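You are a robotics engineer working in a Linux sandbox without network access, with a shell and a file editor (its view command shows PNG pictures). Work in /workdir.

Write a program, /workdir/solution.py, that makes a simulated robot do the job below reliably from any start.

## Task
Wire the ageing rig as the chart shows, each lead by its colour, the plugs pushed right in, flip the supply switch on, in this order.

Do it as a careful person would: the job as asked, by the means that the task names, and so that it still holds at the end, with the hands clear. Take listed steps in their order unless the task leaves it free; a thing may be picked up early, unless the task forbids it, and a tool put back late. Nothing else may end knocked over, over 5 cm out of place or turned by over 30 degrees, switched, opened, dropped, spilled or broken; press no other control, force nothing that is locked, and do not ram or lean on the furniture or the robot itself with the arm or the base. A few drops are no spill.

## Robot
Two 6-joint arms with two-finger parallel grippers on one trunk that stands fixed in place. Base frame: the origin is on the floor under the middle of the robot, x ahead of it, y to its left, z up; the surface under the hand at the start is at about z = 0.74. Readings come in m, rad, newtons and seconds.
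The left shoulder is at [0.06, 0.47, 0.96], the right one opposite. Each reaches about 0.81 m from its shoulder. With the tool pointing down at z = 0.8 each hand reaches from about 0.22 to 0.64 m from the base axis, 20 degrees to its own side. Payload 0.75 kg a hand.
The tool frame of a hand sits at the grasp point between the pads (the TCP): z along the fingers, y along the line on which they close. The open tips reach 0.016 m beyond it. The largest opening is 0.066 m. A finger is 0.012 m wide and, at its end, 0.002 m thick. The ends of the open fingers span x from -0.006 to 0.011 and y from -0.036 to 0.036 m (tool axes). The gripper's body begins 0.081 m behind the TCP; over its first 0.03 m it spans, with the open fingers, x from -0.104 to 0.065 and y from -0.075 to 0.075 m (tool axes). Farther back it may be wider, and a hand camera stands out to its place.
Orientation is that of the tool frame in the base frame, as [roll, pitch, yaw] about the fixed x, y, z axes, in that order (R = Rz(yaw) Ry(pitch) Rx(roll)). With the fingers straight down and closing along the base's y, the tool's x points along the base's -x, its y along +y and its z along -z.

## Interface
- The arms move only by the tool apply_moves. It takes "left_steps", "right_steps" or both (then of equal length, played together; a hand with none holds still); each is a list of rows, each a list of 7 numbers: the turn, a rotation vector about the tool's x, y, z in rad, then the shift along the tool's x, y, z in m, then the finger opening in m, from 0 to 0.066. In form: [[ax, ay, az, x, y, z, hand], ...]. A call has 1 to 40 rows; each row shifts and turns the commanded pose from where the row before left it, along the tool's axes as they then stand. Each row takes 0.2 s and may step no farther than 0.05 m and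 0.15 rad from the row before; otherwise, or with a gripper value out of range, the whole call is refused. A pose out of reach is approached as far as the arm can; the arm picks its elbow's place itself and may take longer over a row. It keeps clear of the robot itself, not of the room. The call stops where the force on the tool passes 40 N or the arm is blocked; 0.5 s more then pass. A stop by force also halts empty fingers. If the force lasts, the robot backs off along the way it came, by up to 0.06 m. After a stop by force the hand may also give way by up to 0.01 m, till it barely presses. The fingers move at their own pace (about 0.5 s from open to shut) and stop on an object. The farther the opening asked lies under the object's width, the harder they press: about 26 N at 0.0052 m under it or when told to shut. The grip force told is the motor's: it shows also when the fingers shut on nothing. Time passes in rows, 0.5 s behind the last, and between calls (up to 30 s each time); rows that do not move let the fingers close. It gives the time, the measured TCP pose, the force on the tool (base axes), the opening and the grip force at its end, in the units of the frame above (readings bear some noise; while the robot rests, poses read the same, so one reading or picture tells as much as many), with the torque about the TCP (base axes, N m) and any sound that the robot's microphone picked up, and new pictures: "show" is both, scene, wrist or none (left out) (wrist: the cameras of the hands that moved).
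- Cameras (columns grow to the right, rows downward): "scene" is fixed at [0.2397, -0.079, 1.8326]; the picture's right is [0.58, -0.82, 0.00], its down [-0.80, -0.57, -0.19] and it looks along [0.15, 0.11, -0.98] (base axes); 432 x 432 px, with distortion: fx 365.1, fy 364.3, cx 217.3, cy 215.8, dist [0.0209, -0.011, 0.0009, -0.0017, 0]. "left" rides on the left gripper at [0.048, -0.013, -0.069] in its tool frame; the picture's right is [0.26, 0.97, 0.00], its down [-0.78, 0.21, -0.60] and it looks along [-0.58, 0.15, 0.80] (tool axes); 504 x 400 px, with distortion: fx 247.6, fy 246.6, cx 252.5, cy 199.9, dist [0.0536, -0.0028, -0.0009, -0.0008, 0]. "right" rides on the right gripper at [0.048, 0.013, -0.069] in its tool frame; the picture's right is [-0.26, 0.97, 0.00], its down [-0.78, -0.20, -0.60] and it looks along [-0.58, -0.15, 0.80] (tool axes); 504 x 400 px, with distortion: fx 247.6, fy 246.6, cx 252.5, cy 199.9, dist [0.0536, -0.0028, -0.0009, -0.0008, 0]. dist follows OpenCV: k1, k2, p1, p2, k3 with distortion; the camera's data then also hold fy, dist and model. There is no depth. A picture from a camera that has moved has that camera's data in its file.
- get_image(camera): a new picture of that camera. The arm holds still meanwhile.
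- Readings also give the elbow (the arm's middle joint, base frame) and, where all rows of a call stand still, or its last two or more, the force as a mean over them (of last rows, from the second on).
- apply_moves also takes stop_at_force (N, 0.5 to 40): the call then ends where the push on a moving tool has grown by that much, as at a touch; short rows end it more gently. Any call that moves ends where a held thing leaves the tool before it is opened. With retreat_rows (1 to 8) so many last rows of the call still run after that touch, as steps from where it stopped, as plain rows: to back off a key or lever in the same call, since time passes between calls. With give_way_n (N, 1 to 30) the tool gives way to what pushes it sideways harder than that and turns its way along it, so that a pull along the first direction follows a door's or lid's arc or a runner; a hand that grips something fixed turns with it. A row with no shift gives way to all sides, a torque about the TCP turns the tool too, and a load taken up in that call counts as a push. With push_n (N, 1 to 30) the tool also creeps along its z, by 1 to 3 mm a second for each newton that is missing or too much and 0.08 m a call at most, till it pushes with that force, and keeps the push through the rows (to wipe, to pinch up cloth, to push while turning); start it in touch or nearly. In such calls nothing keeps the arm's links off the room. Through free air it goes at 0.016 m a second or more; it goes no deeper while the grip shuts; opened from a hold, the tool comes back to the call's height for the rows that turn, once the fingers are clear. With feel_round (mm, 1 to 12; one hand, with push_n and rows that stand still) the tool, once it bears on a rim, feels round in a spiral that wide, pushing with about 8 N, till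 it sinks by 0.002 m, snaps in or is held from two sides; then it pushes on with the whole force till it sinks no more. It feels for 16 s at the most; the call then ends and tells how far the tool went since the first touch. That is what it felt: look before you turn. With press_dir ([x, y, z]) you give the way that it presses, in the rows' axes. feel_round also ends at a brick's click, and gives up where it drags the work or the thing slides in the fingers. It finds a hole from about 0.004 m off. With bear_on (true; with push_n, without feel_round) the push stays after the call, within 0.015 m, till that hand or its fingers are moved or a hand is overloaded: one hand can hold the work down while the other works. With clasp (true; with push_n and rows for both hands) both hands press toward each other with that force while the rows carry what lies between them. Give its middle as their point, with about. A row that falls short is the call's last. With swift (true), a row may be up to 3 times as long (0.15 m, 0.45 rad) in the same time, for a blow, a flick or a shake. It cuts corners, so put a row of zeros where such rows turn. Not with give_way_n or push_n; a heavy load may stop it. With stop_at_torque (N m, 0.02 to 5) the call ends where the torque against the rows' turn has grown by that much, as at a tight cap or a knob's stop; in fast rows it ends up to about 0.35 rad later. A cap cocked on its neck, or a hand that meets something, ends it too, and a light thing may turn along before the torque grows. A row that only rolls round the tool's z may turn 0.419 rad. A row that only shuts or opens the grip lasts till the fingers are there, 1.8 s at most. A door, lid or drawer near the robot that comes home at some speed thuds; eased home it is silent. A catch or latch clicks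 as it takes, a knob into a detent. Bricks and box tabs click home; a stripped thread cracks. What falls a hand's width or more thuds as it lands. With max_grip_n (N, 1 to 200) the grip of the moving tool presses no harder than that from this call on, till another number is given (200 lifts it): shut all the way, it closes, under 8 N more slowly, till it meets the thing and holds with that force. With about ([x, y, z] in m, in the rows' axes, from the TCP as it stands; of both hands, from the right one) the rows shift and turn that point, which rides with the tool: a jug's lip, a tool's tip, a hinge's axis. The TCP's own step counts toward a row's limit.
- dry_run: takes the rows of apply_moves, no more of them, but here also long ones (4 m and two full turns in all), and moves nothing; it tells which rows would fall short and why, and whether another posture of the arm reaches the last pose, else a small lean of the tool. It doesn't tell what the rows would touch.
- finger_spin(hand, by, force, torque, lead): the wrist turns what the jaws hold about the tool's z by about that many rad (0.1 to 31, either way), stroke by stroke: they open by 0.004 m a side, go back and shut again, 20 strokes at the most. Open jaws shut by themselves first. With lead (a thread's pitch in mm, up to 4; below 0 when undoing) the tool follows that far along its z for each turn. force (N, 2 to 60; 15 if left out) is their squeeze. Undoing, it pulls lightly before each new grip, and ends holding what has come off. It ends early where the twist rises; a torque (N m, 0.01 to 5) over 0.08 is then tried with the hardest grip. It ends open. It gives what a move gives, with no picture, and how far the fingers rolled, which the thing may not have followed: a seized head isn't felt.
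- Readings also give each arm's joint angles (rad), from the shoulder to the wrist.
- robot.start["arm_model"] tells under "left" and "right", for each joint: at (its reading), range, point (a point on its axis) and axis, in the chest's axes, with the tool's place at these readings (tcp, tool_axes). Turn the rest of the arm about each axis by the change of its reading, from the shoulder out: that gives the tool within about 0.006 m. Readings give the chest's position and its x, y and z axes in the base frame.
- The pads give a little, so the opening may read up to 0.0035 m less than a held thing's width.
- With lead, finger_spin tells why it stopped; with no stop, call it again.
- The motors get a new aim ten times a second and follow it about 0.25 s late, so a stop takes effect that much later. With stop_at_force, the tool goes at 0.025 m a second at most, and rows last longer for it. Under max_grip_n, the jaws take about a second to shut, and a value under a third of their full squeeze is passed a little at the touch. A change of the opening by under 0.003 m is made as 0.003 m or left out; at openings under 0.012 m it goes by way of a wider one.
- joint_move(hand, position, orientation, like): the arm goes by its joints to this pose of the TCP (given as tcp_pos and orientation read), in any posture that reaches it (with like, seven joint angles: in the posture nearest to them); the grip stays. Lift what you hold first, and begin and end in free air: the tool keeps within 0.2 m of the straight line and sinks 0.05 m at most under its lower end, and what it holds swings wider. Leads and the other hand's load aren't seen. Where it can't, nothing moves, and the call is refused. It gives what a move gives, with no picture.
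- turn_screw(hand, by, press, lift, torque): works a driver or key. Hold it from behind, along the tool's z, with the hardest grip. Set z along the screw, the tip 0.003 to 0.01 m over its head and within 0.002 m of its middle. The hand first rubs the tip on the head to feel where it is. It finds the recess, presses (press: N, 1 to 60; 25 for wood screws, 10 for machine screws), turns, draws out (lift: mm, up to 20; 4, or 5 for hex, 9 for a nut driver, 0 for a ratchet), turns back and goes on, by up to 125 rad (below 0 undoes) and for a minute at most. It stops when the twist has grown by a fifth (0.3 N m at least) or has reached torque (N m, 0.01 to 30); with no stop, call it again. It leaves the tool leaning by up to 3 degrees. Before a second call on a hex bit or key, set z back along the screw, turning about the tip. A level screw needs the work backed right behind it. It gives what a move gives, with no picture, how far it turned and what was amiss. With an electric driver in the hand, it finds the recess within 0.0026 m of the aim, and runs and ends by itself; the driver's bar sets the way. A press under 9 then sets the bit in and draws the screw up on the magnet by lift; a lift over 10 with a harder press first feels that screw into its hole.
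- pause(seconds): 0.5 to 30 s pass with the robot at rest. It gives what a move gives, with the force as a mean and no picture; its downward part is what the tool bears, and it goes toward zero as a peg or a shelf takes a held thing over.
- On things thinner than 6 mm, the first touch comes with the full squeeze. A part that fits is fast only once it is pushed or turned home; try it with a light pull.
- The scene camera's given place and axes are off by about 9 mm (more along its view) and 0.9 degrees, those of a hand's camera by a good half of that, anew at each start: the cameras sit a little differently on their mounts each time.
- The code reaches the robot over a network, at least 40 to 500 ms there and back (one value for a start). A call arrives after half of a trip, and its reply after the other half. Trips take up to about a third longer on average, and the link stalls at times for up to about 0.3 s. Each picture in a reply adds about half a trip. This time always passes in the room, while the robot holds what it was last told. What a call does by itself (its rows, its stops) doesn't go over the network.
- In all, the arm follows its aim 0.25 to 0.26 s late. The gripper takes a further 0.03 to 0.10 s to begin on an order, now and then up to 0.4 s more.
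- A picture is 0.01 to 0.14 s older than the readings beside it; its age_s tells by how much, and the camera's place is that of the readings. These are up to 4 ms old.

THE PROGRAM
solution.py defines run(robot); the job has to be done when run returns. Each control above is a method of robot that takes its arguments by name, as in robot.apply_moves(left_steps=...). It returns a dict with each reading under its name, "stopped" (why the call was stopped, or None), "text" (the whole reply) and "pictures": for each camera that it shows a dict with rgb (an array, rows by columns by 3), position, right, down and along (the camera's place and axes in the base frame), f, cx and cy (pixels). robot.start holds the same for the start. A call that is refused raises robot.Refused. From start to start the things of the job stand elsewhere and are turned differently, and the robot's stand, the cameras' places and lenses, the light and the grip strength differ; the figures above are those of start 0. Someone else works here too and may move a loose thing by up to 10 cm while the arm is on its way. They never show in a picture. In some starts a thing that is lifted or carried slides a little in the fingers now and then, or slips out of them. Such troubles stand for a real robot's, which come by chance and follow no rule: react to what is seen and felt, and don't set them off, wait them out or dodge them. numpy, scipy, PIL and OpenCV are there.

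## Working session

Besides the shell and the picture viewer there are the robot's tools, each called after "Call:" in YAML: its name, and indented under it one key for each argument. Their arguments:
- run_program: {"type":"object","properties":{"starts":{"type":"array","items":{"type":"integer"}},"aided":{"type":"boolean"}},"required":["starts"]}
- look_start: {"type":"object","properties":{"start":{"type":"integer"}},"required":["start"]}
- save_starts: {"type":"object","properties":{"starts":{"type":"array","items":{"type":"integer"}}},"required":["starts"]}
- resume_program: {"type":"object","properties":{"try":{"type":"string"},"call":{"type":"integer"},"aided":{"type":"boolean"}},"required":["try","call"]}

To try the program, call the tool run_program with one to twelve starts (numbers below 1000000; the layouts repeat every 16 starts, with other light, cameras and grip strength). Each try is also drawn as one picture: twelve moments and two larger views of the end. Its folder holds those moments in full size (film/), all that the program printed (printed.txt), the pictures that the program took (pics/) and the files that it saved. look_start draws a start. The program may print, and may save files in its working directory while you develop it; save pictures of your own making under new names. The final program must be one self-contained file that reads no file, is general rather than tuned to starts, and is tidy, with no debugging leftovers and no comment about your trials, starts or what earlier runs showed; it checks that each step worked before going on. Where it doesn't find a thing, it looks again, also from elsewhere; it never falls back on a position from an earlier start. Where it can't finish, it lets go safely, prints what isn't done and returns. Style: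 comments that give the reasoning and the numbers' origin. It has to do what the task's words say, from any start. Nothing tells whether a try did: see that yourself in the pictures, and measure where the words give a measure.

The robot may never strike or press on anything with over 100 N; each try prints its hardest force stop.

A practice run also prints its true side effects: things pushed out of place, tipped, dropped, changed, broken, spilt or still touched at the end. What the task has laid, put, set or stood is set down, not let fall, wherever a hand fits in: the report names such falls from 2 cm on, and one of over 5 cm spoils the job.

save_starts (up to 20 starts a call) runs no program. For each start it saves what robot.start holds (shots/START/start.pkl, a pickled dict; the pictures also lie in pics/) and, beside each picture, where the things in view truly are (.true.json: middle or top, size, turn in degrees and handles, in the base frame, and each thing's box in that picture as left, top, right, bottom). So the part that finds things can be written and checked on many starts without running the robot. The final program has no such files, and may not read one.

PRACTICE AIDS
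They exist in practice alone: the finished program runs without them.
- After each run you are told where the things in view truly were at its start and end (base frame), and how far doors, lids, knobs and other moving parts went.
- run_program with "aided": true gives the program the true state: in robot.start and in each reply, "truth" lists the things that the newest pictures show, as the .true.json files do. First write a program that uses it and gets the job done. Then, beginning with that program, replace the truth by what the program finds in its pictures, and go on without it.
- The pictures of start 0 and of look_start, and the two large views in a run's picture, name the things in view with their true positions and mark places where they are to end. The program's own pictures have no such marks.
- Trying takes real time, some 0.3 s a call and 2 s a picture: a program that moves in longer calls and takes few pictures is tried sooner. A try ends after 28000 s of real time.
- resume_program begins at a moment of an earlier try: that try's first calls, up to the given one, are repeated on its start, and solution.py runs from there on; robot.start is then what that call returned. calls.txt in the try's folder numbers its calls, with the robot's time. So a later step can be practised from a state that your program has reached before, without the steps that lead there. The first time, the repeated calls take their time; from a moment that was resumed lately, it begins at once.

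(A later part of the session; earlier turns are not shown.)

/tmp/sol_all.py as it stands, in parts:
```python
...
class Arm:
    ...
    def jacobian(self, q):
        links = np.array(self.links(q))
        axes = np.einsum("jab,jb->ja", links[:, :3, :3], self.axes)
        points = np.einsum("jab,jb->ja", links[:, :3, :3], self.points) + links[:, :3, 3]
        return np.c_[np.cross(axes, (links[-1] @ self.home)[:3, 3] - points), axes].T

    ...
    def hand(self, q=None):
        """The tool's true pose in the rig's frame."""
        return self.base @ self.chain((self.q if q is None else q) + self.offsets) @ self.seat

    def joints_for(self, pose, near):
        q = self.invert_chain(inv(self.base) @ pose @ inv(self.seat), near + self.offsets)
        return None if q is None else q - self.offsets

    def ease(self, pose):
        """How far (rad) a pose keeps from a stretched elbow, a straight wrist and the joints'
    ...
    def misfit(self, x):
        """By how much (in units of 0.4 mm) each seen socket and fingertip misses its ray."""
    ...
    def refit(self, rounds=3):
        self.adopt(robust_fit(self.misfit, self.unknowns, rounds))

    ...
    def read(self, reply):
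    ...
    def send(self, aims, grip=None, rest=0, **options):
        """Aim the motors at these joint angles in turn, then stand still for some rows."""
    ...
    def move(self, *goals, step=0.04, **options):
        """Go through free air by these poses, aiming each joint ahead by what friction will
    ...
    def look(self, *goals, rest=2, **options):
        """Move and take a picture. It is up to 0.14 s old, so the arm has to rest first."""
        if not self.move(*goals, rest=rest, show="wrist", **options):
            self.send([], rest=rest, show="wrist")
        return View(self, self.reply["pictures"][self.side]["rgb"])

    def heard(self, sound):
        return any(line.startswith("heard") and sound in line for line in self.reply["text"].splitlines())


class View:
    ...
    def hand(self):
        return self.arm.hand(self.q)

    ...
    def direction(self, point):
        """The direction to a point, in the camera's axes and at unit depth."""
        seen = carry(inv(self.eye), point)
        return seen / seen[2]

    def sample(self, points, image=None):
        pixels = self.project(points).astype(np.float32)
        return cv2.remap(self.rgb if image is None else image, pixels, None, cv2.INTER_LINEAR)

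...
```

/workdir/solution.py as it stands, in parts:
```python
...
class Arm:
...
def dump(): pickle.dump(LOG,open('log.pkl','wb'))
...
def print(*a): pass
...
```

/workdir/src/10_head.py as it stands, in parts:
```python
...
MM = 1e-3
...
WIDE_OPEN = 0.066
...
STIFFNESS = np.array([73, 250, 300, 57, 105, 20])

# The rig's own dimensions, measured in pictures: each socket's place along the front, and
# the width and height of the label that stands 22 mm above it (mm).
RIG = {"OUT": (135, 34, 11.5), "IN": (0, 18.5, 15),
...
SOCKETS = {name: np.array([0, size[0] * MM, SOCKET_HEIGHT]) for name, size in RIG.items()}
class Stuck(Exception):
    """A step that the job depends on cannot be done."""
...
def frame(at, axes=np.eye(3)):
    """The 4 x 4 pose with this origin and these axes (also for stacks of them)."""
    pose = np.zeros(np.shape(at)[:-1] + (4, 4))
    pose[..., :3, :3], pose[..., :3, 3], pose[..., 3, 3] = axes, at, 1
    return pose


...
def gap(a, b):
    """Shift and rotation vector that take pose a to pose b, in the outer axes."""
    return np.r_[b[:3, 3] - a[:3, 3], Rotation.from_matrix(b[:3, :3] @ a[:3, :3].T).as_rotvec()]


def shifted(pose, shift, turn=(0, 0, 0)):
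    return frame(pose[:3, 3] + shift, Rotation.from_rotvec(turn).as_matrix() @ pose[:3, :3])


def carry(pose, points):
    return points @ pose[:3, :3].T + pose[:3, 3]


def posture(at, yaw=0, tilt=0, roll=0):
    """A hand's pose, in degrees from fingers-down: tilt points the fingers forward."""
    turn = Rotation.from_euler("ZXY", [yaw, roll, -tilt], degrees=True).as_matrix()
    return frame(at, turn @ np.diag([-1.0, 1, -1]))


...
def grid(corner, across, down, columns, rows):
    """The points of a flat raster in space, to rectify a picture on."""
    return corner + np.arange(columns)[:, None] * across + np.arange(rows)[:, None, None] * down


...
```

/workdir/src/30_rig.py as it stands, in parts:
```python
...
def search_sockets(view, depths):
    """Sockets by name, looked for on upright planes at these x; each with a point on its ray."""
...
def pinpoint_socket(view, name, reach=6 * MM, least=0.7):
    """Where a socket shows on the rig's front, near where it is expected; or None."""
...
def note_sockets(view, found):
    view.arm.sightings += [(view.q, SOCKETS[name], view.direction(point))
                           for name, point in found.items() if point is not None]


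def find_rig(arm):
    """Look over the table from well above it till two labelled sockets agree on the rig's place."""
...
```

View /workdir/v/a.png

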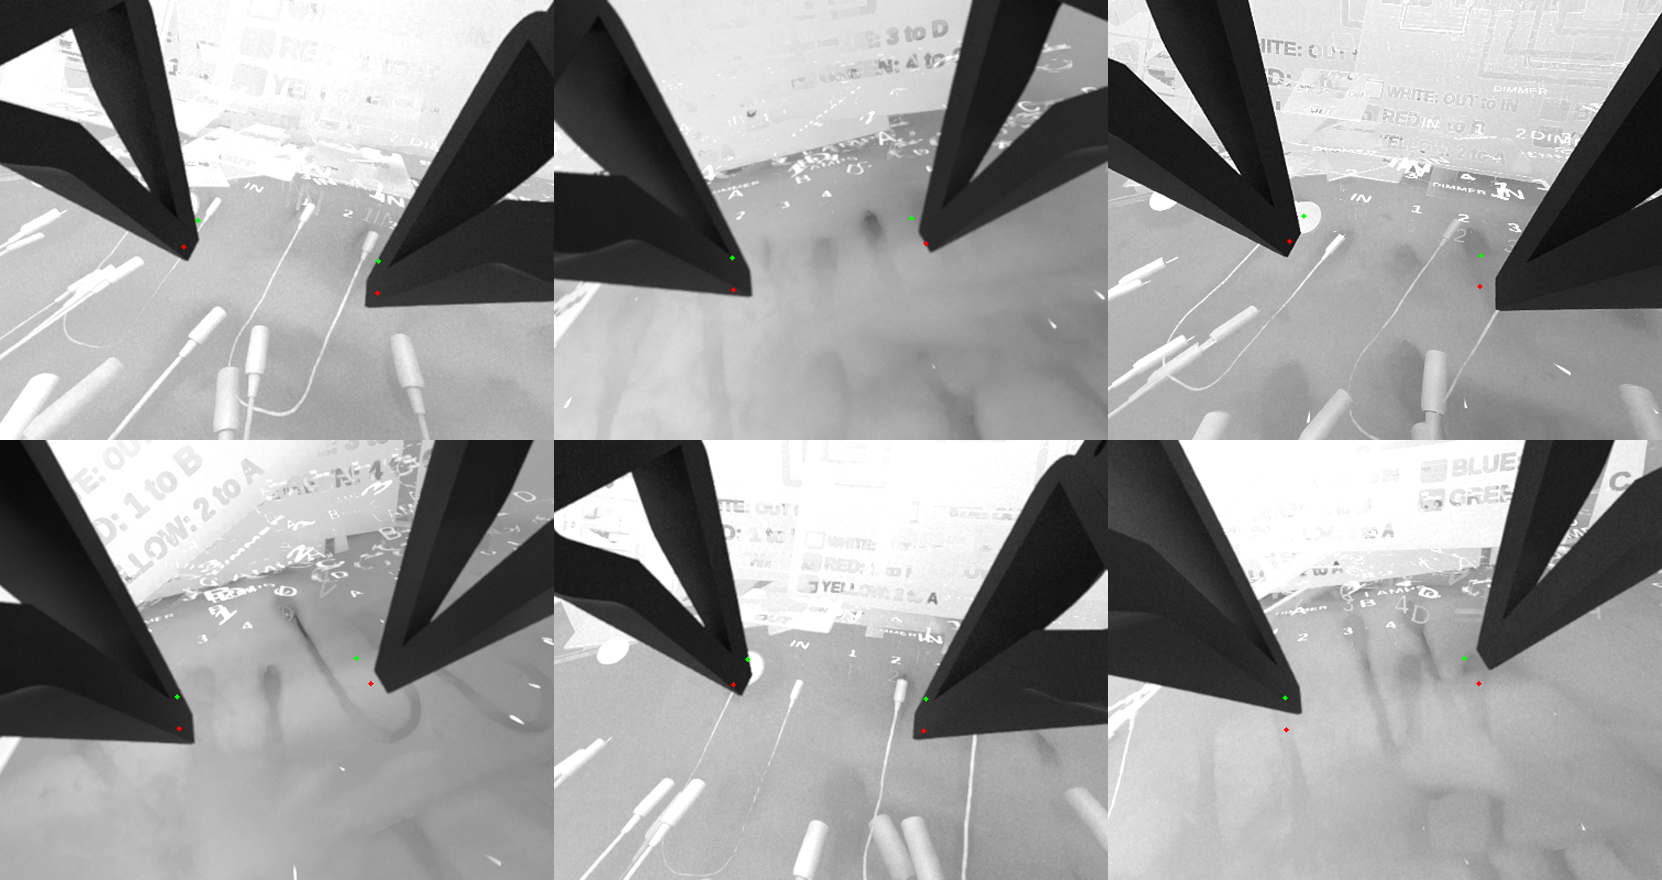

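```bash
cd /workdir && cat >> src/30_rig.py <<'E'
def note_fingertips(arm, views):
    """The fingers are what stays dark in all views; their corners place the camera on the hand."""
    brightest = np.max([view.rgb.min(axis=2) for view in views], axis=0)
    view = views[0]
    for side in (1, -1):
        corner = np.array([FINGER_HEEL[0], side * WIDE_OPEN / 2, FINGER_HEEL[2]])
        places = grid(corner - 20 * MM * (X + Y), 0.2 * MM * X, 0.2 * MM * Y, 200, 200)
        patch = view.sample(carry(view.hand, places), brightest).astype(np.uint8)
        _, dark = cv2.threshold(np.minimum(patch, np.percentile(patch, 70).astype(np.uint8)), 0, 1,
                                cv2.THRESH_BINARY_INV | cv2.THRESH_OTSU)
        _, blobs, sizes, _ = cv2.connectedComponentsWithStats(dark)
        finger = places[blobs == 1 + sizes[1:, cv2.CC_STAT_AREA].argmax()]
        seen = finger[(finger @ (X - side * Y)).argmax()]
        arm.fingertips.append((corner, view.direction(carry(view.hand, seen))))


def calibrate(arm):
    """View the sockets on the arm's side in varied postures, from afar first, and fit the
    arm's errors to where they show."""
    views = [find_rig(arm)]
    names = ("OUT", "IN", "1", "2") if arm.side == "left" else ("D", "B", "4", "2")
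    # Which socket, mm before and above it, and yaw, tilt and roll as for the left arm.
    for index, back, up, yaw, tilt, roll in (
            (2, 80, 120, -25, 15, 0), (1, 120, 120, 0, 20, 0), (0, 110, 100, 25, 5, 0), (0, 100, 70, -25, 5, 0),
            (0, 50, 35, 0, 22, 0), (1, 50, 35, 0, 22, 0), (2, 50, 35, 0, 22, -10), (3, 50, 35, 0, 22, -20),
            (3, 140, 60, -10, 22, 0)):
        yaw, roll = arm.sign * yaw, arm.sign * roll
        place = SOCKETS[names[index]] + MM * (up * Z - back * heading(yaw))
        view = arm.look(posture(place, yaw, tilt, roll))
        note_sockets(view, search_sockets(view, view.eye[0, 3] * np.linspace(-0.16, 0.16, 5)))
        arm.refit(6)
        views.append(view)
    arm.sightings = []
    for view in views:
        note_sockets(view, {name: pinpoint_socket(view, name) for name in SOCKETS})
    if len(arm.sightings) < 10:
        raise Stuck(f"the {arm.side} arm saw too few sockets to calibrate itself")
    note_fingertips(arm, views)
    arm.refit(6)


E
python3 - <<'E'
s=open('/workdir/src/10_head.py').read()
s=s.replace('''
# The rig's own''','''# The rear corner of a finger's end in the tool frame: the lowest point of a hand that tilts.
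FINGER_HEEL = np.array([8, 0, 16]) * MM

# The rig's own''')
s=s.replace('''def posture(''','''def heading(degrees):
    return np.array([np.cos(np.radians(degrees)), np.sin(np.radians(degrees)), 0])


def posture(''')
open('/workdir/src/10_head.py','w').write(s)
E
cat > dev.py <<'E'
# ======== development wrapper: logging only
import pickle, builtins, traceback, time, sys
LOG = []
_out = open('out.txt', 'w')
np.set_printoptions(precision=4, suppress=True, linewidth=200)
def dbg(*a): builtins.print(len(LOG) - 1, *a, file=_out, flush=True)
class Spy:
    def __init__(s, robot):
        s.r, s.start, s.Refused = robot, robot.start, robot.Refused
        s.keep(robot.start, 'start', None)
    def keep(s, r, tag, side):
        e = {k: v for k, v in r.items() if k != 'pictures'}
        e['pictures'] = {k: dict(v, rgb=cv2.imencode('.png', v['rgb'])[1]) for k, v in r.get('pictures', {}).items()}
        e['tag'], e['side'] = tag, side
        e['cal'] = {a.side: (a.origin, a.unknowns, a.lag) for a in ARMS}
        LOG.append(e)
    def apply_moves(s, **kw):
        r = s.r.apply_moves(**kw)
        f = sys._getframe(1); names = []
        while f and f.f_code.co_name != 'run':
            if f.f_code.co_name not in ('send', 'move', 'look'): names.append(f.f_code.co_name)
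            f = f.f_back
        s.keep(r, '<'.join(names[:2]), 'left' if 'left_steps' in kw else 'right')
        LOG[-1]['kw'] = kw
        extra = [l for l in r['text'].splitlines() if not l.startswith(('left', 'right', 'chest', 'clock', 'picture'))]
        if r['stopped'] or any('heard' in l or 'reach' in l for l in extra): dbg('  !!', r['clock'], r['stopped'], [l[:150] for l in extra])
        return r
    def __getattr__(s, n): return getattr(s.r, n)
ARMS = []
_init = Arm.__init__
def _init2(self, *a): _init(self, *a); ARMS.append(self)
Arm.__init__ = _init2
_run = run
def run(robot):
    try: _run(Spy(robot))
    except Exception:
        dbg(traceback.format_exc()); builtins.print(traceback.format_exc()[-600:])
    finally: pickle.dump(LOG, open('log.pkl', 'wb'))
E
cat > e7.py <<'E'
ORG=np.array([.532,.105,.74])
def run(robot):
    L,R=Arm(robot,'left'),Arm(robot,'right')
    rng=np.random.default_rng(int(robot.start['left_tcp_pos'][0]*1e4))
    def park(A):
        h=A.hand();A.look(shifted(h,Z*max(0,.15-h[2,3])),posture(np.array([.3,.33*A.sign,.98])-A.origin,0,-15),grip=WIDE_OPEN)
    def chart(A,ps):
        for p in ps: A.look(posture(np.array(p[:3])-A.origin,*p[3:]))
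    def table(A,ps):
        for y in ps: A.look(posture([-.2,y,.2],0,-15))
    park(R);calibrate(L);chart(L,[(.42,.06,1.03,-25,40),(.42,.04,1.07,-20,55)]);table(L,[-.05,.1]);park(L)
    calibrate(R);chart(R,[(.42,-.1,1.03,20,40)]);table(R,[-.2,-.35])
    for A in (L,R): dbg(A.side,len(A.sightings),(A.misfit(A.unknowns[None])[0]*.4).std(),A.unknowns.round(1))
    def plugs(col):
        for e in LOG[::-1]:
            T=[t for t in e['truth'] if t['name']==col+' plug']
            if T: return T
    def near(A,col):
        t=min(plugs(col),key=lambda t:norm(t['centre']-ORG-A.hand()[:3,3]));return t['centre']-ORG,(t['yaw']+180)%180-90,t['tilt']
    def pick(A,t,col):
        c=t['centre']-ORG;yaw=(t['yaw']+180)%180-90
        p=c-2.3*MM*heading(yaw);p[2]=.0178
        tilt,roll=next(((ti,r) for ti in (22,15) for r in (0,10,-10) if A.ease(posture(p,yaw,ti,r))>0),(0,0))
        dbg('pick',col,c,yaw,tilt,roll)
        if not tilt: return
        h=A.hand()
        A.look(shifted(h,Z*max(0,.1-h[2,3])),posture(c+[-.01,0,.1],yaw*.5,-10),grip=WIDE_OPEN)
        G=posture(p,yaw,tilt,roll)
        A.look(shifted(G,.028*Z),grip=.028);dbg('pre',gap(G,A.hand())*1e3)
        for z in (12,3,1,-1):
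            A.look(shifted(G,z*MM*Z),step=.008) if z==3 else A.move(shifted(G,z*MM*Z),step=.008,rest=1)
            dbg('down',z,gap(G,A.hand())*1e3,A.force)
            if A.force[2]>7: break
        A.send([A.q],grip=0,rest=3);dbg('shut',gap(G,A.hand())*1e3,A.force,A.opening)
        A.look(shifted(A.hand(),.03*Z),step=.015,grip=0);dbg('lift',A.opening,near(A,col))
        if not .0105<A.opening<.0125:
            A.move(shifted(G,.004*Z));A.move(grip=.03,rest=2);A.move(shifted(G,.05*Z));return
        return tilt
    def insert(A,col,k,tilt):
        S=SOCKETS[k];C=[];Yw=[]
        roll=next((r for r in (0,10,20,30) if A.ease(posture(S+[-.02,0,.01],0,tilt,-A.sign*r))>.15),30 if k in '12' else 0)*-A.sign
        def note(tag):
            c,yaw,ti=near(A,col);h=A.hand();C.append(carry(inv(h),c))
            dbg(tag,((c-S)*1e3+[15,0,0]).round(0),yaw,ti,(gap(home,h)*1e3).round(1) if home is not None else '',A.force)
            return yaw
        home=None
        P=posture(S+[-.07,0,.012],0,tilt,roll)
        A.look(P,step=.03);yaw=note('front')
        A.look(shifted(P,[.012,0,0]),step=.008);note('front')
        P=shifted(P,0,[0,0,-np.radians(yaw)])
        off=np.r_[0,rng.normal(size=2)*MM]
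        def aim(): return frame(S+off-.0147*X-P[:3,:3]@np.mean(C,0),P[:3,:3])
        for d in (-28,-19):
            home=aim();A.look(shifted(home,d*MM*X),step=.006);note('app')
        home=aim()
        for d in (-13,-9.5):
            A.move(shifted(home,d*MM*X),step=.003,rest=1);note('near')
        free=A.lag;trim=np.zeros(3);ok=False
        def aimq(F,side=0):
            h=A.hand();depth=(h-home)[0,3]
            q=A.joints_for(shifted(home,(depth+MM)*X+trim+side),A.q)
            return q+free+A.jacobian(q).T@np.r_[X,np.cross(S-h[:3,3],X)]*F/STIFFNESS
        for F in (.5,1.5,4,8,12,16,20):
            a0=A.q+A.lag;a=aimq(F)
            done=A.send([(a0+a)/2,a] if F>3 else [a],rest=1);note('F %s'%F)
            if A.heard('snap'): ok=True;break
            if not done: break
            if F>=4: trim=np.clip(trim-.5*(A.hand()-home)[:3,3]*[0,0,1],-.003,.003)
        else:
            for F,r in ((16,2),(18,3.5)):
                done=A.send([aimq(F,r*MM*np.array([0,np.sin(t)*.6,np.cos(t)])) for t in np.arange(9)*np.pi/4]+[aimq(F)]);note('wiggle')
                F=-F
                if A.heard('snap'): ok=True;break
                if not done: break
        dbg('RESULT',col,k,A.side,roll,(off*1e3).round(1),ok,F)
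        a0=A.q+A.lag;A.send([(a0+A.q)/2,A.q],rest=1);note('relaxed')
        if not ok:
            A.look(shifted(A.hand(),-.05*X));note('out');A.move(posture(A.hand()[:3,3]*[1,1,0]+.022*Z,0,tilt))
        A.look(grip=.024)
        A.look(shifted(A.hand(),-.06*A.hand()[:3,2]));note('left')
    last=R
    for col,k,A,which in (('green','4',R,1),('green','C',R,-1),('red','B',R,-1),('red','1',R,1),('blue','D',R,-1),('blue','3',R,1),('yellow','A',R,-1),('yellow','2',L,1),('white','IN',L,-1),('white','OUT',L,1)):
        if A is not last: park(last)
        last=A
        T=[t for t in plugs(col) if t['centre'][2]<0.765]
        if not T: continue
        t=max(T,key=lambda t:which*t['centre'][1])
        if abs((t['yaw']+180)%180-90)>50 and t['centre'][0]>.45: continue
        tilt=pick(A,t,col)
        if tilt: insert(A,col,k,tilt)
    park(L)
E
cat src/*.py e7.py dev.py > solution.py; python3 -c "import solution"
```

```text
(no output)
```

Call:
run_program:
  starts: [1,2,3,5,6,8]
  aided: true

```text
start 1: the program ran to its end; ended at 387 s after 194 calls; force stops 1, the hardest at 40 N; side effects: none; picture: runs/008_start1/film.png
truly, at the start (base frame, m): white lead middle [0.312, 0.268, 0.743]; white plug middle [0.44, 0.281, 0.746], turned -102.0 degrees; white plug middle [0.422, 0.203, 0.746], turned -102.0 degrees; red lead middle [0.276, -0.213, 0.743]; red plug middle [0.398, -0.173, 0.746], turned -90.0 degrees; red plug middle [0.398, -0.253, 0.746], turned -90.0 degrees; yellow lead middle [0.343, 0.103, 0.743]; yellow plug middle [0.472, 0.097, 0.746], turned -111.0 degrees; yellow plug middle [0.443, 0.022, 0.746], turned -111.0 degrees; blue lead middle [0.27, -0.031, 0.743]; blue plug middle [0.399, -0.027, 0.746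], turned -107.0 degrees; blue plug middle [0.376, -0.104, 0.746], turned -107.0 degrees; green lead middle [0.287, -0.35, 0.743]; green plug middle [0.404, -0.297, 0.746], turned -84.0 degrees; green plug middle [0.413, -0.376, 0.746], turned -84.0 degrees; supply switch middle [0.574, 0.248, 0.818], slid to 0.0 (shut 0.0, open 0.016)
truly, at the end (base frame, m): white lead middle [0.398, 0.171, 0.758]; white plug middle [0.516, 0.24, 0.777], turned -92.0 degrees; white plug middle [0.517, 0.105, 0.776], turned -90.0 degrees; red lead middle [0.383, -0.275, 0.749]; red plug middle [0.429, -0.159, 0.747], turned -45.0 degrees; red plug middle [0.516, -0.247, 0.776], turned -89.0 degrees; yellow lead middle [0.398, -0.077, 0.75]; yellow plug middle [0.47, 0.095, 0.747], turned -39.0 degrees; yellow plug middle [0.517, -0.191, 0.776], turned -88.0 degrees; blue lead middle [0.38, -0.24, 0.751]; blue plug middle [0.397, -0.042, 0.747], turned -17.0 degrees; blue plug middle [0.517, -0.359, 0.776], turned -90.0 degrees; green lead middle [0.441, -0.215, 0.778]; green plug middle [0.516, -0.076, 0.776], turned -86.0 degrees; green plug middle [0.517, -0.303, 0.776], turned -89.0 degrees; supply switch middle [0.574, 0.248, 0.818], slid to 0.0 (shut 0.0, open 0.016)
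truly, parts that move: supply switch slides from 0 (shut) to 16 (open) mm: 0 at the start, 0 to 0 on the way, 0 at the end; brown kit box right side turns from 90 (shut) to 0 (open) degrees: -0 at the start, -0 to -0 on the way, -0 at the end; brown kit box right back ear turns from 90 (shut) to 0 (open) degrees: 0 at the start, 0 to 0 on the way, 0 at the end; brown kit box right front ear turns from 90 (shut) to 0 (open) degrees: -0 at the start, -0 to -0 on the way, -0 at the end

start 2: the program ran to its end; ended at 367 s after 225 calls; force stops 1, the hardest at 40 N; side effects: none; picture: runs/008_start2/film.png
truly, at the start (base frame, m): white lead middle [0.349, 0.276, 0.743]; white plug middle [0.464, 0.333, 0.746], turned -82.0 degrees; white plug middle [0.475, 0.253, 0.746], turned -82.0 degrees; red lead middle [0.39, -0.162, 0.743]; red plug middle [0.485, -0.067, 0.746], turned -88.0 degrees; red plug middle [0.488, -0.147, 0.746], turned -88.0 degrees; yellow lead middle [0.331, 0.149, 0.743]; yellow plug middle [0.457, 0.126, 0.746], turned -118.0 degrees; yellow plug middle [0.419, 0.056, 0.746], turned -118.0 degrees; blue lead middle [0.265, -0.093, 0.743]; blue plug middle [0.359, -0.004, 0.746], turned -65.0 degrees; blue plug middle [0.393, -0.076, 0.746], turned -65.0 degrees; green lead middle [0.288, -0.22, 0.743]; green plug middle [0.414, -0.197, 0.747], turned -98.0 degrees; green plug middle [0.403, -0.276, 0.746], turned -98.0 degrees; supply switch middle [0.574, 0.248, 0.818], slid to 0.0 (shut 0.0, open 0.016)
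truly, at the end (base frame, m): white lead middle [0.398, 0.172, 0.758]; white plug middle [0.517, 0.24, 0.776], turned -91.0 degrees; white plug middle [0.517, 0.105, 0.776], turned -91.0 degrees; red lead middle [0.387, -0.217, 0.749]; red plug middle [0.426, -0.051, 0.747], turned -41.0 degrees; red plug middle [0.516, -0.247, 0.776], turned -91.0 degrees; yellow lead middle [0.366, 0.024, 0.75]; yellow plug middle [0.517, 0.009, 0.776], turned -90.0 degrees; yellow plug middle [0.433, 0.046, 0.747], turned -57.0 degrees; blue lead middle [0.375, -0.224, 0.751]; blue plug middle [0.36, -0.016, 0.747], turned -6.0 degrees; blue plug middle [0.517, -0.359, 0.776], turned -92.0 degrees; green lead middle [0.361, -0.215, 0.745]; green plug middle [0.436, -0.063, 0.746], turned -44.0 degrees; green plug middle [0.492, -0.281, 0.747], turned -83.0 degrees; supply switch middle [0.574, 0.248, 0.818], slid to 0.0 (shut 0.0, open 0.016)
truly, parts that move: supply switch slides from 0 (shut) to 16 (open) mm: 0 at the start, 0 to 0 on the way, 0 at the end; brown kit box right side turns from 90 (shut) to 0 (open) degrees: -0 at the start, -0 to -0 on the way, -0 at the end; brown kit box right back ear turns from 90 (shut) to 0 (open) degrees: 0 at the start, 0 to 0 on the way, 0 at the end; brown kit box right front ear turns from 90 (shut) to 0 (open) degrees: -0 at the start, -0 to -0 on the way, -0 at the end

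start 3: the program ran to its end; ended at 335 s after 184 calls; force stops 0; side effects: none; picture: runs/008_start3/film.png
truly, at the start (base frame, m): white lead middle [0.291, 0.227, 0.743]; white plug middle [0.406, 0.28, 0.746], turned -81.0 degrees; white plug middle [0.418, 0.202, 0.746], turned -84.0 degrees; red lead middle [0.353, -0.087, 0.743]; red plug middle [0.478, -0.057, 0.746], turned -95.0 degrees; red plug middle [0.472, -0.137, 0.746], turned -95.0 degrees; yellow lead middle [0.317, 0.137, 0.744]; yellow plug middle [0.445, 0.146, 0.746], turned -101.0 degrees; yellow plug middle [0.427, 0.07, 0.746], turned -105.0 degrees; blue lead middle [0.301, -0.03, 0.744]; blue plug middle [0.432, -0.021, 0.746], turned -103.0 degrees; blue plug middle [0.408, -0.098, 0.746], turned -103.0 degrees; green lead middle [0.289, -0.347, 0.743]; green plug middle [0.39, -0.268, 0.746], turned -70.0 degrees; green plug middle [0.417, -0.343, 0.746], turned -70.0 degrees; supply switch middle [0.574, 0.248, 0.818], slid to 0.0 (shut 0.0, open 0.016)
truly, at the end (base frame, m): white lead middle [0.361, 0.146, 0.751]; white plug middle [0.409, 0.284, 0.747], turned -51.0 degrees; white plug middle [0.517, 0.105, 0.777], turned -90.0 degrees; red lead middle [0.366, -0.168, 0.745]; red plug middle [0.396, -0.036, 0.747], turned -30.0 degrees; red plug middle [0.501, -0.133, 0.747], turned -71.0 degrees; yellow lead middle [0.386, -0.008, 0.75]; yellow plug middle [0.516, 0.01, 0.776], turned -93.0 degrees; yellow plug middle [0.444, 0.066, 0.747], turned -23.0 degrees; blue lead middle [0.396, -0.268, 0.754]; blue plug middle [0.516, -0.359, 0.777], turned -91.0 degrees; blue plug middle [0.43, -0.142, 0.747], turned -15.0 degrees; green lead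 middle [0.411, -0.214, 0.759]; green plug middle [0.515, -0.076, 0.776], turned -86.0 degrees; green plug middle [0.516, -0.304, 0.776], turned -87.0 degrees; supply switch middle [0.574, 0.248, 0.818], slid to 0.0 (shut 0.0, open 0.016)
truly, parts that move: supply switch slides from 0 (shut) to 16 (open) mm: 0 at the start, 0 to 0 on the way, 0 at the end; brown kit box right side turns from 90 (shut) to 0 (open) degrees: -0 at the start, -0 to -0 on the way, -0 at the end; brown kit box right back ear turns from 90 (shut) to 0 (open) degrees: 0 at the start, 0 to 0 on the way, 0 at the end; brown kit box right front ear turns from 90 (shut) to 0 (open) degrees: -0 at the start, -0 to -0 on the way, -0 at the end; brown kit box wall top turns from 90 (shut) to 0 (open) degrees: -0 at the start, -0 to -0 on the way, -0 at the end

start 5: the program ran to its end; ended at 380 s after 208 calls; force stops 8, the hardest at 43 N; side effects: none; picture: runs/008_start5/film.png
truly, at the start (base frame, m): white lead middle [0.343, 0.324, 0.743]; white plug middle [0.467, 0.289, 0.746], turned -124.0 degrees; white plug middle [0.422, 0.223, 0.746], turned -124.0 degrees; red lead middle [0.344, -0.242, 0.743]; red plug middle [0.436, -0.152, 0.746], turned -64.0 degrees; red plug middle [0.471, -0.223, 0.746], turned -64.0 degrees; yellow lead middle [0.34, 0.088, 0.743]; yellow plug middle [0.467, 0.106, 0.746], turned -100.0 degrees; yellow plug middle [0.453, 0.027, 0.746], turned -100.0 degrees; blue lead middle [0.344, -0.07, 0.743]; blue plug middle [0.462, -0.018, 0.746], turned -84.0 degrees; blue plug middle [0.47, -0.097, 0.746], turned -84.0 degrees; green lead middle [0.31, -0.364, 0.743]; green plug middle [0.411, -0.284, 0.746], turned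 -70.0 degrees; green plug middle [0.438, -0.359, 0.746], turned -70.0 degrees; supply switch middle [0.574, 0.248, 0.818], slid to 0.0 (shut 0.0, open 0.016)
truly, at the end (base frame, m): white lead middle [0.387, 0.108, 0.751]; white plug middle [0.516, 0.105, 0.776], turned -91.0 degrees; red lead middle [0.406, -0.217, 0.75]; red plug middle [0.515, -0.11, 0.746], turned -40.0 degrees; red plug middle [0.516, -0.248, 0.775], turned -87.0 degrees; yellow lead middle [0.397, -0.075, 0.751]; yellow plug middle [0.463, 0.101, 0.747], turned -36.0 degrees; yellow plug middle [0.517, -0.191, 0.777], turned -90.0 degrees; blue lead middle [0.379, -0.196, 0.746]; blue plug middle [0.453, -0.029, 0.747], turned -33.0 degrees; blue plug middle [0.464, -0.36, 0.748], turned -151.0 degrees; green lead middle [0.401, -0.258, 0.755]; green plug middle [0.46, -0.33, 0.751], turned -163.0 degrees; green plug middle [0.516, -0.304, 0.775], turned -88.0 degrees; supply switch middle [0.574, 0.248, 0.818], slid to 0.0 (shut 0.0, open 0.016); puck light middle [0.405, 0.435, 0.748], turned -90.0 degrees
truly, parts that move: supply switch slides from 0 (shut) to 16 (open) mm: 0 at the start, 0 to 0 on the way, 0 at the end

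start 6: the program ran to its end; ended at 431 s after 277 calls; force stops 1, the hardest at 40 N; side effects: none; picture: runs/008_start6/film.png
truly, at the start (base frame, m): white lead middle [0.358, 0.306, 0.743]; white plug middle [0.487, 0.314, 0.746], turned -105.0 degrees; white plug middle [0.466, 0.236, 0.746], turned -105.0 degrees; red lead middle [0.267, -0.182, 0.744]; red plug middle [0.396, -0.177, 0.747], turned -105.0 degrees; red plug middle [0.373, -0.254, 0.747], turned -105.0 degrees; yellow lead middle [0.288, 0.047, 0.743]; yellow plug middle [0.404, 0.1, 0.746], turned -84.0 degrees; yellow plug middle [0.413, 0.02, 0.746], turned -84.0 degrees; blue lead middle [0.316, -0.123, 0.744]; blue plug middle [0.414, -0.04, 0.746], turned -68.0 degrees; blue plug middle [0.445, -0.114, 0.746], turned -68.0 degrees; green lead middle [0.361, -0.279, 0.743]; green plug middle [0.484, -0.242, 0.746], turned -91.0 degrees; green plug middle [0.482, -0.322, 0.746], turned -91.0 degrees; supply switch middle [0.574, 0.248, 0.818], slid to 0.0 (shut 0.0, open 0.016)
truly, at the end (base frame, m): white lead middle [0.398, 0.17, 0.759]; white plug middle [0.517, 0.24, 0.777], turned -90.0 degrees; white plug middle [0.517, 0.105, 0.776], turned -90.0 degrees; red lead middle [0.443, -0.078, 0.757]; red plug middle [0.516, 0.052, 0.776], turned -92.0 degrees; red plug middle [0.451, -0.258, 0.747], turned -131.0 degrees; yellow lead middle [0.404, -0.091, 0.758]; yellow plug middle [0.517, 0.009, 0.776], turned -90.0 degrees; yellow plug middle [0.516, -0.191, 0.777], turned -90.0 degrees; blue lead middle [0.431, -0.194, 0.758]; blue plug middle [0.516, -0.034, 0.776], turned -88.0 degrees; blue plug middle [0.517, -0.359, 0.776], turned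 -91.0 degrees; green lead middle [0.432, -0.16, 0.756]; green plug middle [0.512, -0.002, 0.756], turned -14.0 degrees; green plug middle [0.517, -0.303, 0.776], turned -90.0 degrees; supply switch middle [0.574, 0.248, 0.818], slid to 0.0 (shut 0.0, open 0.016)
truly, parts that move: supply switch slides from 0 (shut) to 16 (open) mm: 0 at the start, 0 to 0 on the way, 0 at the end

start 8: the program ran to its end; ended at 363 s after 207 calls; force stops 0; side effects: none; picture: runs/008_start8/film.png
truly, at the start (base frame, m): white lead middle [0.32, 0.144, 0.743]; white plug middle [0.415, 0.23, 0.746], turned -66.0 degrees; white plug middle [0.448, 0.157, 0.746], turned -66.0 degrees; red lead middle [0.286, -0.133, 0.743]; red plug middle [0.425, -0.125, 0.746], turned -99.0 degrees; red plug middle [0.386, -0.16, 0.746], turned -78.0 degrees; yellow lead middle [0.318, 0.103, 0.743]; yellow plug middle [0.447, 0.101, 0.746], turned -109.0 degrees; yellow plug middle [0.42, 0.025, 0.746], turned -109.0 degrees; blue lead middle [0.357, -0.018, 0.743]; blue plug middle [0.486, -0.023, 0.746], turned -110.0 degrees; blue plug middle [0.458, -0.098, 0.746], turned -112.0 degrees; green lead middle [0.265, -0.271, 0.743]; green plug middle [0.39, -0.3, 0.746], turned -121.0 degrees; green plug middle [0.349, -0.369, 0.746], turned -121.0 degrees; supply switch middle [0.574, 0.248, 0.818], slid to 0.0 (shut 0.0, open 0.016)
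truly, at the end (base frame, m): white lead middle [0.401, 0.154, 0.757]; white plug middle [0.516, 0.24, 0.777], turned -90.0 degrees; white plug middle [0.517, 0.105, 0.776], turned -91.0 degrees; red lead middle [0.409, -0.289, 0.749]; red plug middle [0.516, -0.248, 0.776], turned -86.0 degrees; red plug middle [0.446, -0.178, 0.746], turned -12.0 degrees; yellow lead middle [0.381, 0.047, 0.751]; yellow plug middle [0.517, 0.009, 0.775], turned -91.0 degrees; yellow plug middle [0.454, -0.009, 0.747], turned -95.0 degrees; blue lead middle [0.397, -0.295, 0.75]; blue plug middle [0.517, -0.359, 0.775], turned -91.0 degrees; blue plug middle [0.435, -0.168, 0.746], turned -14.0 degrees; green lead middle [0.4, -0.308, 0.751]; green plug middle [0.505, -0.226, 0.747], turned -74.0 degrees; green plug middle [0.516, -0.303, 0.775], turned -89.0 degrees; supply switch middle [0.574, 0.248, 0.818], slid to 0.0 (shut 0.0, open 0.016)
truly, parts that move: supply switch slides from 0 (shut) to 16 (open) mm: 0 at the start, 0 to 0 on the way, 0 at the end; brown kit box right side turns from 90 (shut) to 0 (open) degrees: -0 at the start, -0 to -0 on the way, -0 at the end; brown kit box right back ear turns from 90 (shut) to 0 (open) degrees: 0 at the start, 0 to 0 on the way, 0 at the end; brown kit box right lid wing turns from 90 (shut) to 0 (open) degrees: 0 at the start, 0 to 0 on the way, 0 at the end; brown kit box right front ear turns from 90 (shut) to 0 (open) degrees: -0 at the start, -0 to -0 on the way, -0 at the end
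```

```bash
cd /workdir && for n in 1 2 3 5 6 8; do echo == $n; grep -E "RESULT|^[0-9]+ (left|right) [0-9]|Error| lift 0.0(0|1[3-9]|2)|pick.* 0 0$|pop" runs/008_start$n/out.txt | cut -c1-170; done
```

```text
== 1
29 left 24 0.1118625879295692 [-0.  -0.1 -0.1  0.4 -0.4  0.6 -0.1  0.1 -0.1 -0.5  0.   0.1  0.7  0.  -0.6  0.   0.  -0.  -0.1  0.9 -0.8 -0.2 -0.1 -0.3]
29 right 28 0.13223547775707964 [ 0.1  0.6 -0.2 -0.1 -0.3  0.7 -0.2 -0.   1.5  0.3 -0.  -0.   0.2 -0.2 -0.6  0.1  0.1  0.1  0.7  0.3 -0.7 -0.   0.1 -0.1]
48 RESULT green 4 right 0 [ 0.  -0.1 -0.2] True 20
71 RESULT green C right 0 [ 0.  -0.2 -0.1] True 20
95 RESULT red B right 0 [ 0.  -0.7  0.5] True -16
118 RESULT blue D right 0 [ 0.   0.1 -1. ] True 16
142 RESULT yellow A right 0 [ 0.  -0.3 -0.9] True 20
166 RESULT white IN left 0 [ 0.  -1.5 -0.6] True 20
190 RESULT white OUT left 0 [0.  1.6 0.5] True 20
== 2
29 left 25 0.09651158144773202 [-0.2 -0.1 -0.1  1.  -0.4  0.1  0.3  0.5 -0.1 -0.2  0.   0.1  0.3 -0.2 -0.2 -0.2  0.1 -0.  -1.  -0.2  0.9  0.1  0.1  0.3]
29 right 28 0.1378195673471495 [ 0.2  0.1  0.4 -0.9  0.7  0.6 -0.1  0.6  0.2 -0.8  0.   0.1  0.7  0.8 -0.6  0.3  0.3  0.  -0.4  0.6 -0.9  0.1 -0.7 -0.6]
51 RESULT green 4 right 0 [ 0.  -0.7  0.9] True -16
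77 RESULT green C right 30 [ 0.   0.1 -0. ] False -18
104 RESULT red B right 0 [ 0.  -1.6  0.8] True -16
116   !! 200.3 None ['heard: pop']
124 RESULT red 1 right 30 [ 0.  -1.  -0.9] False 4
149 RESULT blue D right 30 [0.  0.2 0.2] True 20
152 pick yellow [-0.075  0.021  0.006] -28.0 0 0
173 RESULT yellow 2 left -20 [ 0.  -0.3 -0. ] True 16
197 RESULT white IN left 0 [ 0.  -0.8 -0.2] True 20
221 RESULT white OUT left 0 [0.  0.4 0.6] True 20
== 3
29 left 25 0.1175337133980224 [ 0.  -0.   0.3 -0.   0.7 -1.3  0.1 -0.   0.3  0.2  0.  -0.1  0.6  0.  -0.1 -0.2  0.2  0.1 -0.   0.5 -0.3  0.1  0.4 -0.4]
29 right 29 0.1013497865094949 [ 0.1 -0.   0.1 -0.4 -0.6 -0.  -0.4 -0.1  0.1 -0.1 -0.   0.   0.5  0.2 -0.2  0.1 -0.1 -0.   0.8  0.4 -0.8 -0.4  0.1 -0.3]
50 RESULT green 4 right 0 [ 0.  -0.5 -0.6] True -16
75 RESULT green C right 0 [ 0.  -0.7  1.1] True -16
107 RESULT red 1 right 30 [ 0.  -0.1  1. ] False 20
132 RESULT blue D right 0 [ 0.  -0.7  0.4] True 16
135 pick yellow [-0.105 -0.035  0.006] -15.0 0 0
157 RESULT yellow 2 left -20 [ 0.  -0.8 -0.5] True 20
180 RESULT white IN left 0 [0.  0.6 0.5] True 20
== 5
29 left 27 0.15786764002476847 [-0.1  0.   0.2  0.3  0.1 -0.5  0.1  0.1  0.5  0.3  0.   0.1  0.5 -0.2 -0.2 -0.2 -0.1  0.  -0.5  0.1 -0.9 -0.4  0.2 -0.3]
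29 right 30 0.1062973328523179 [-0.  -0.4  0.4  0.   0.4  0.2  0.2  0.2 -0.7 -0.2 -0.  -0.   0.1  0.3 -0.6  0.4  0.   0.   0.7 -0.1  1.3 -0.2 -0.4 -0.6]
49 RESULT green 4 right 0 [ 0.  -0.1  0.9] True 20
73 RESULT green C right 0 [0.  0.  0.7] True 20
96 RESULT red B right 0 [ 0.   1.  -0.9] True 16
118   !! 220.4 stopped in row 3 (right hand): the force on the tool passed its limit at 43 N (the readings are from after the stop); the commanded pose is now the measure
118 RESULT red 1 right 30 [ 0.   0.2 -1.1] False 0.5
145 RESULT blue D right 30 [ 0.  -1.4 -1.4] False -18
157 lift 0.0018 (array([-0.088, -0.135,  0.033]), 67.0, 89)
180 RESULT yellow A right 0 [ 0.  -0.3  1.3] True 20
204 RESULT white IN left 0 [0.  3.1 0.6] True -16
== 6
29 left 28 0.10198086448076146 [ 0.1  0.2 -0.4 -0.5 -0.3  0.9 -0.2 -0.1 -0.1 -0.1  0.  -0.1  0.3  0.   0.1 -0.  -0.2 -0.1 -0.2 -0.9  0.3 -0.1  0.1 -1. ]
29 right 30 0.1124520569161023 [ 0.   0.  -0.1 -0.1 -1.   0.5 -0.4 -0.2 -0.   0.2 -0.  -0.   0.4  0.3 -0.   0.2 -0.1  0.   1.   0.4 -0.4 -0.4 -0.1 -0.3]
52 RESULT green 4 right 0 [0.  1.6 2.4] False -18
77 RESULT green C right 0 [ 0.   0.3 -0.1] True 16
101 RESULT red B right 0 [0.  0.4 2.7] False -18
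127 RESULT red 1 right 30 [ 0.  -0.5  0.5] True 20
151 RESULT blue D right 0 [ 0.   0.3 -0.7] True 20
176 RESULT blue 3 right 10 [ 0.  -0.1  1.1] True -16
200 RESULT yellow A right 0 [ 0.  -1.7  0.1] True 20
225 RESULT yellow 2 left -20 [ 0.   0.2 -0.6] True 20
249 RESULT white IN left 0 [0.  0.1 0.5] True 20
273 RESULT white OUT left 0 [0.  0.4 1.1] True 20
== 8
29 left 25 0.08601649974673242 [ 0.1  0.  -0.1 -0.6  0.   1.9 -0.2 -0.5  0.   0.2 -0.  -0.1  0.8 -0.6 -0.1 -0.  -0.1 -0.2 -0.3  0.2 -0.2 -0.4  0.2 -0.5]
29 right 28 0.1553645413867368 [-0.1 -0.2 -0.3  0.7 -0.7  0.1 -0.  -0.5 -0.5  1.   0.  -0.1  0.2  0.1 -0.9 -0.6 -0.1  0.   0.1  0.2 -0.6  0.1  1.2  0.5]
50 RESULT green 4 right 0 [ 0.  -0.3 -0.4] True 20
73 RESULT green C right 0 [ 0.   1.7 -0.7] True 16
99 RESULT red B right 0 [0.  0.5 2.2] True -18
111   !! 208.0 None ['heard: pop']
122 RESULT blue D right 0 [ 0.   1.1 -0.9] True 16
133 lift 0.0056 (array([-0.098, -0.084,  0.033]), -22.0, 90)
157 RESULT yellow 2 left -20 [ 0.  -0.2 -1.6] True 16
180 RESULT white IN left 0 [ 0.  -0.6 -0.6] True 16
203 RESULT white OUT left 0 [ 0.  -0.1  0.3] True 20
```

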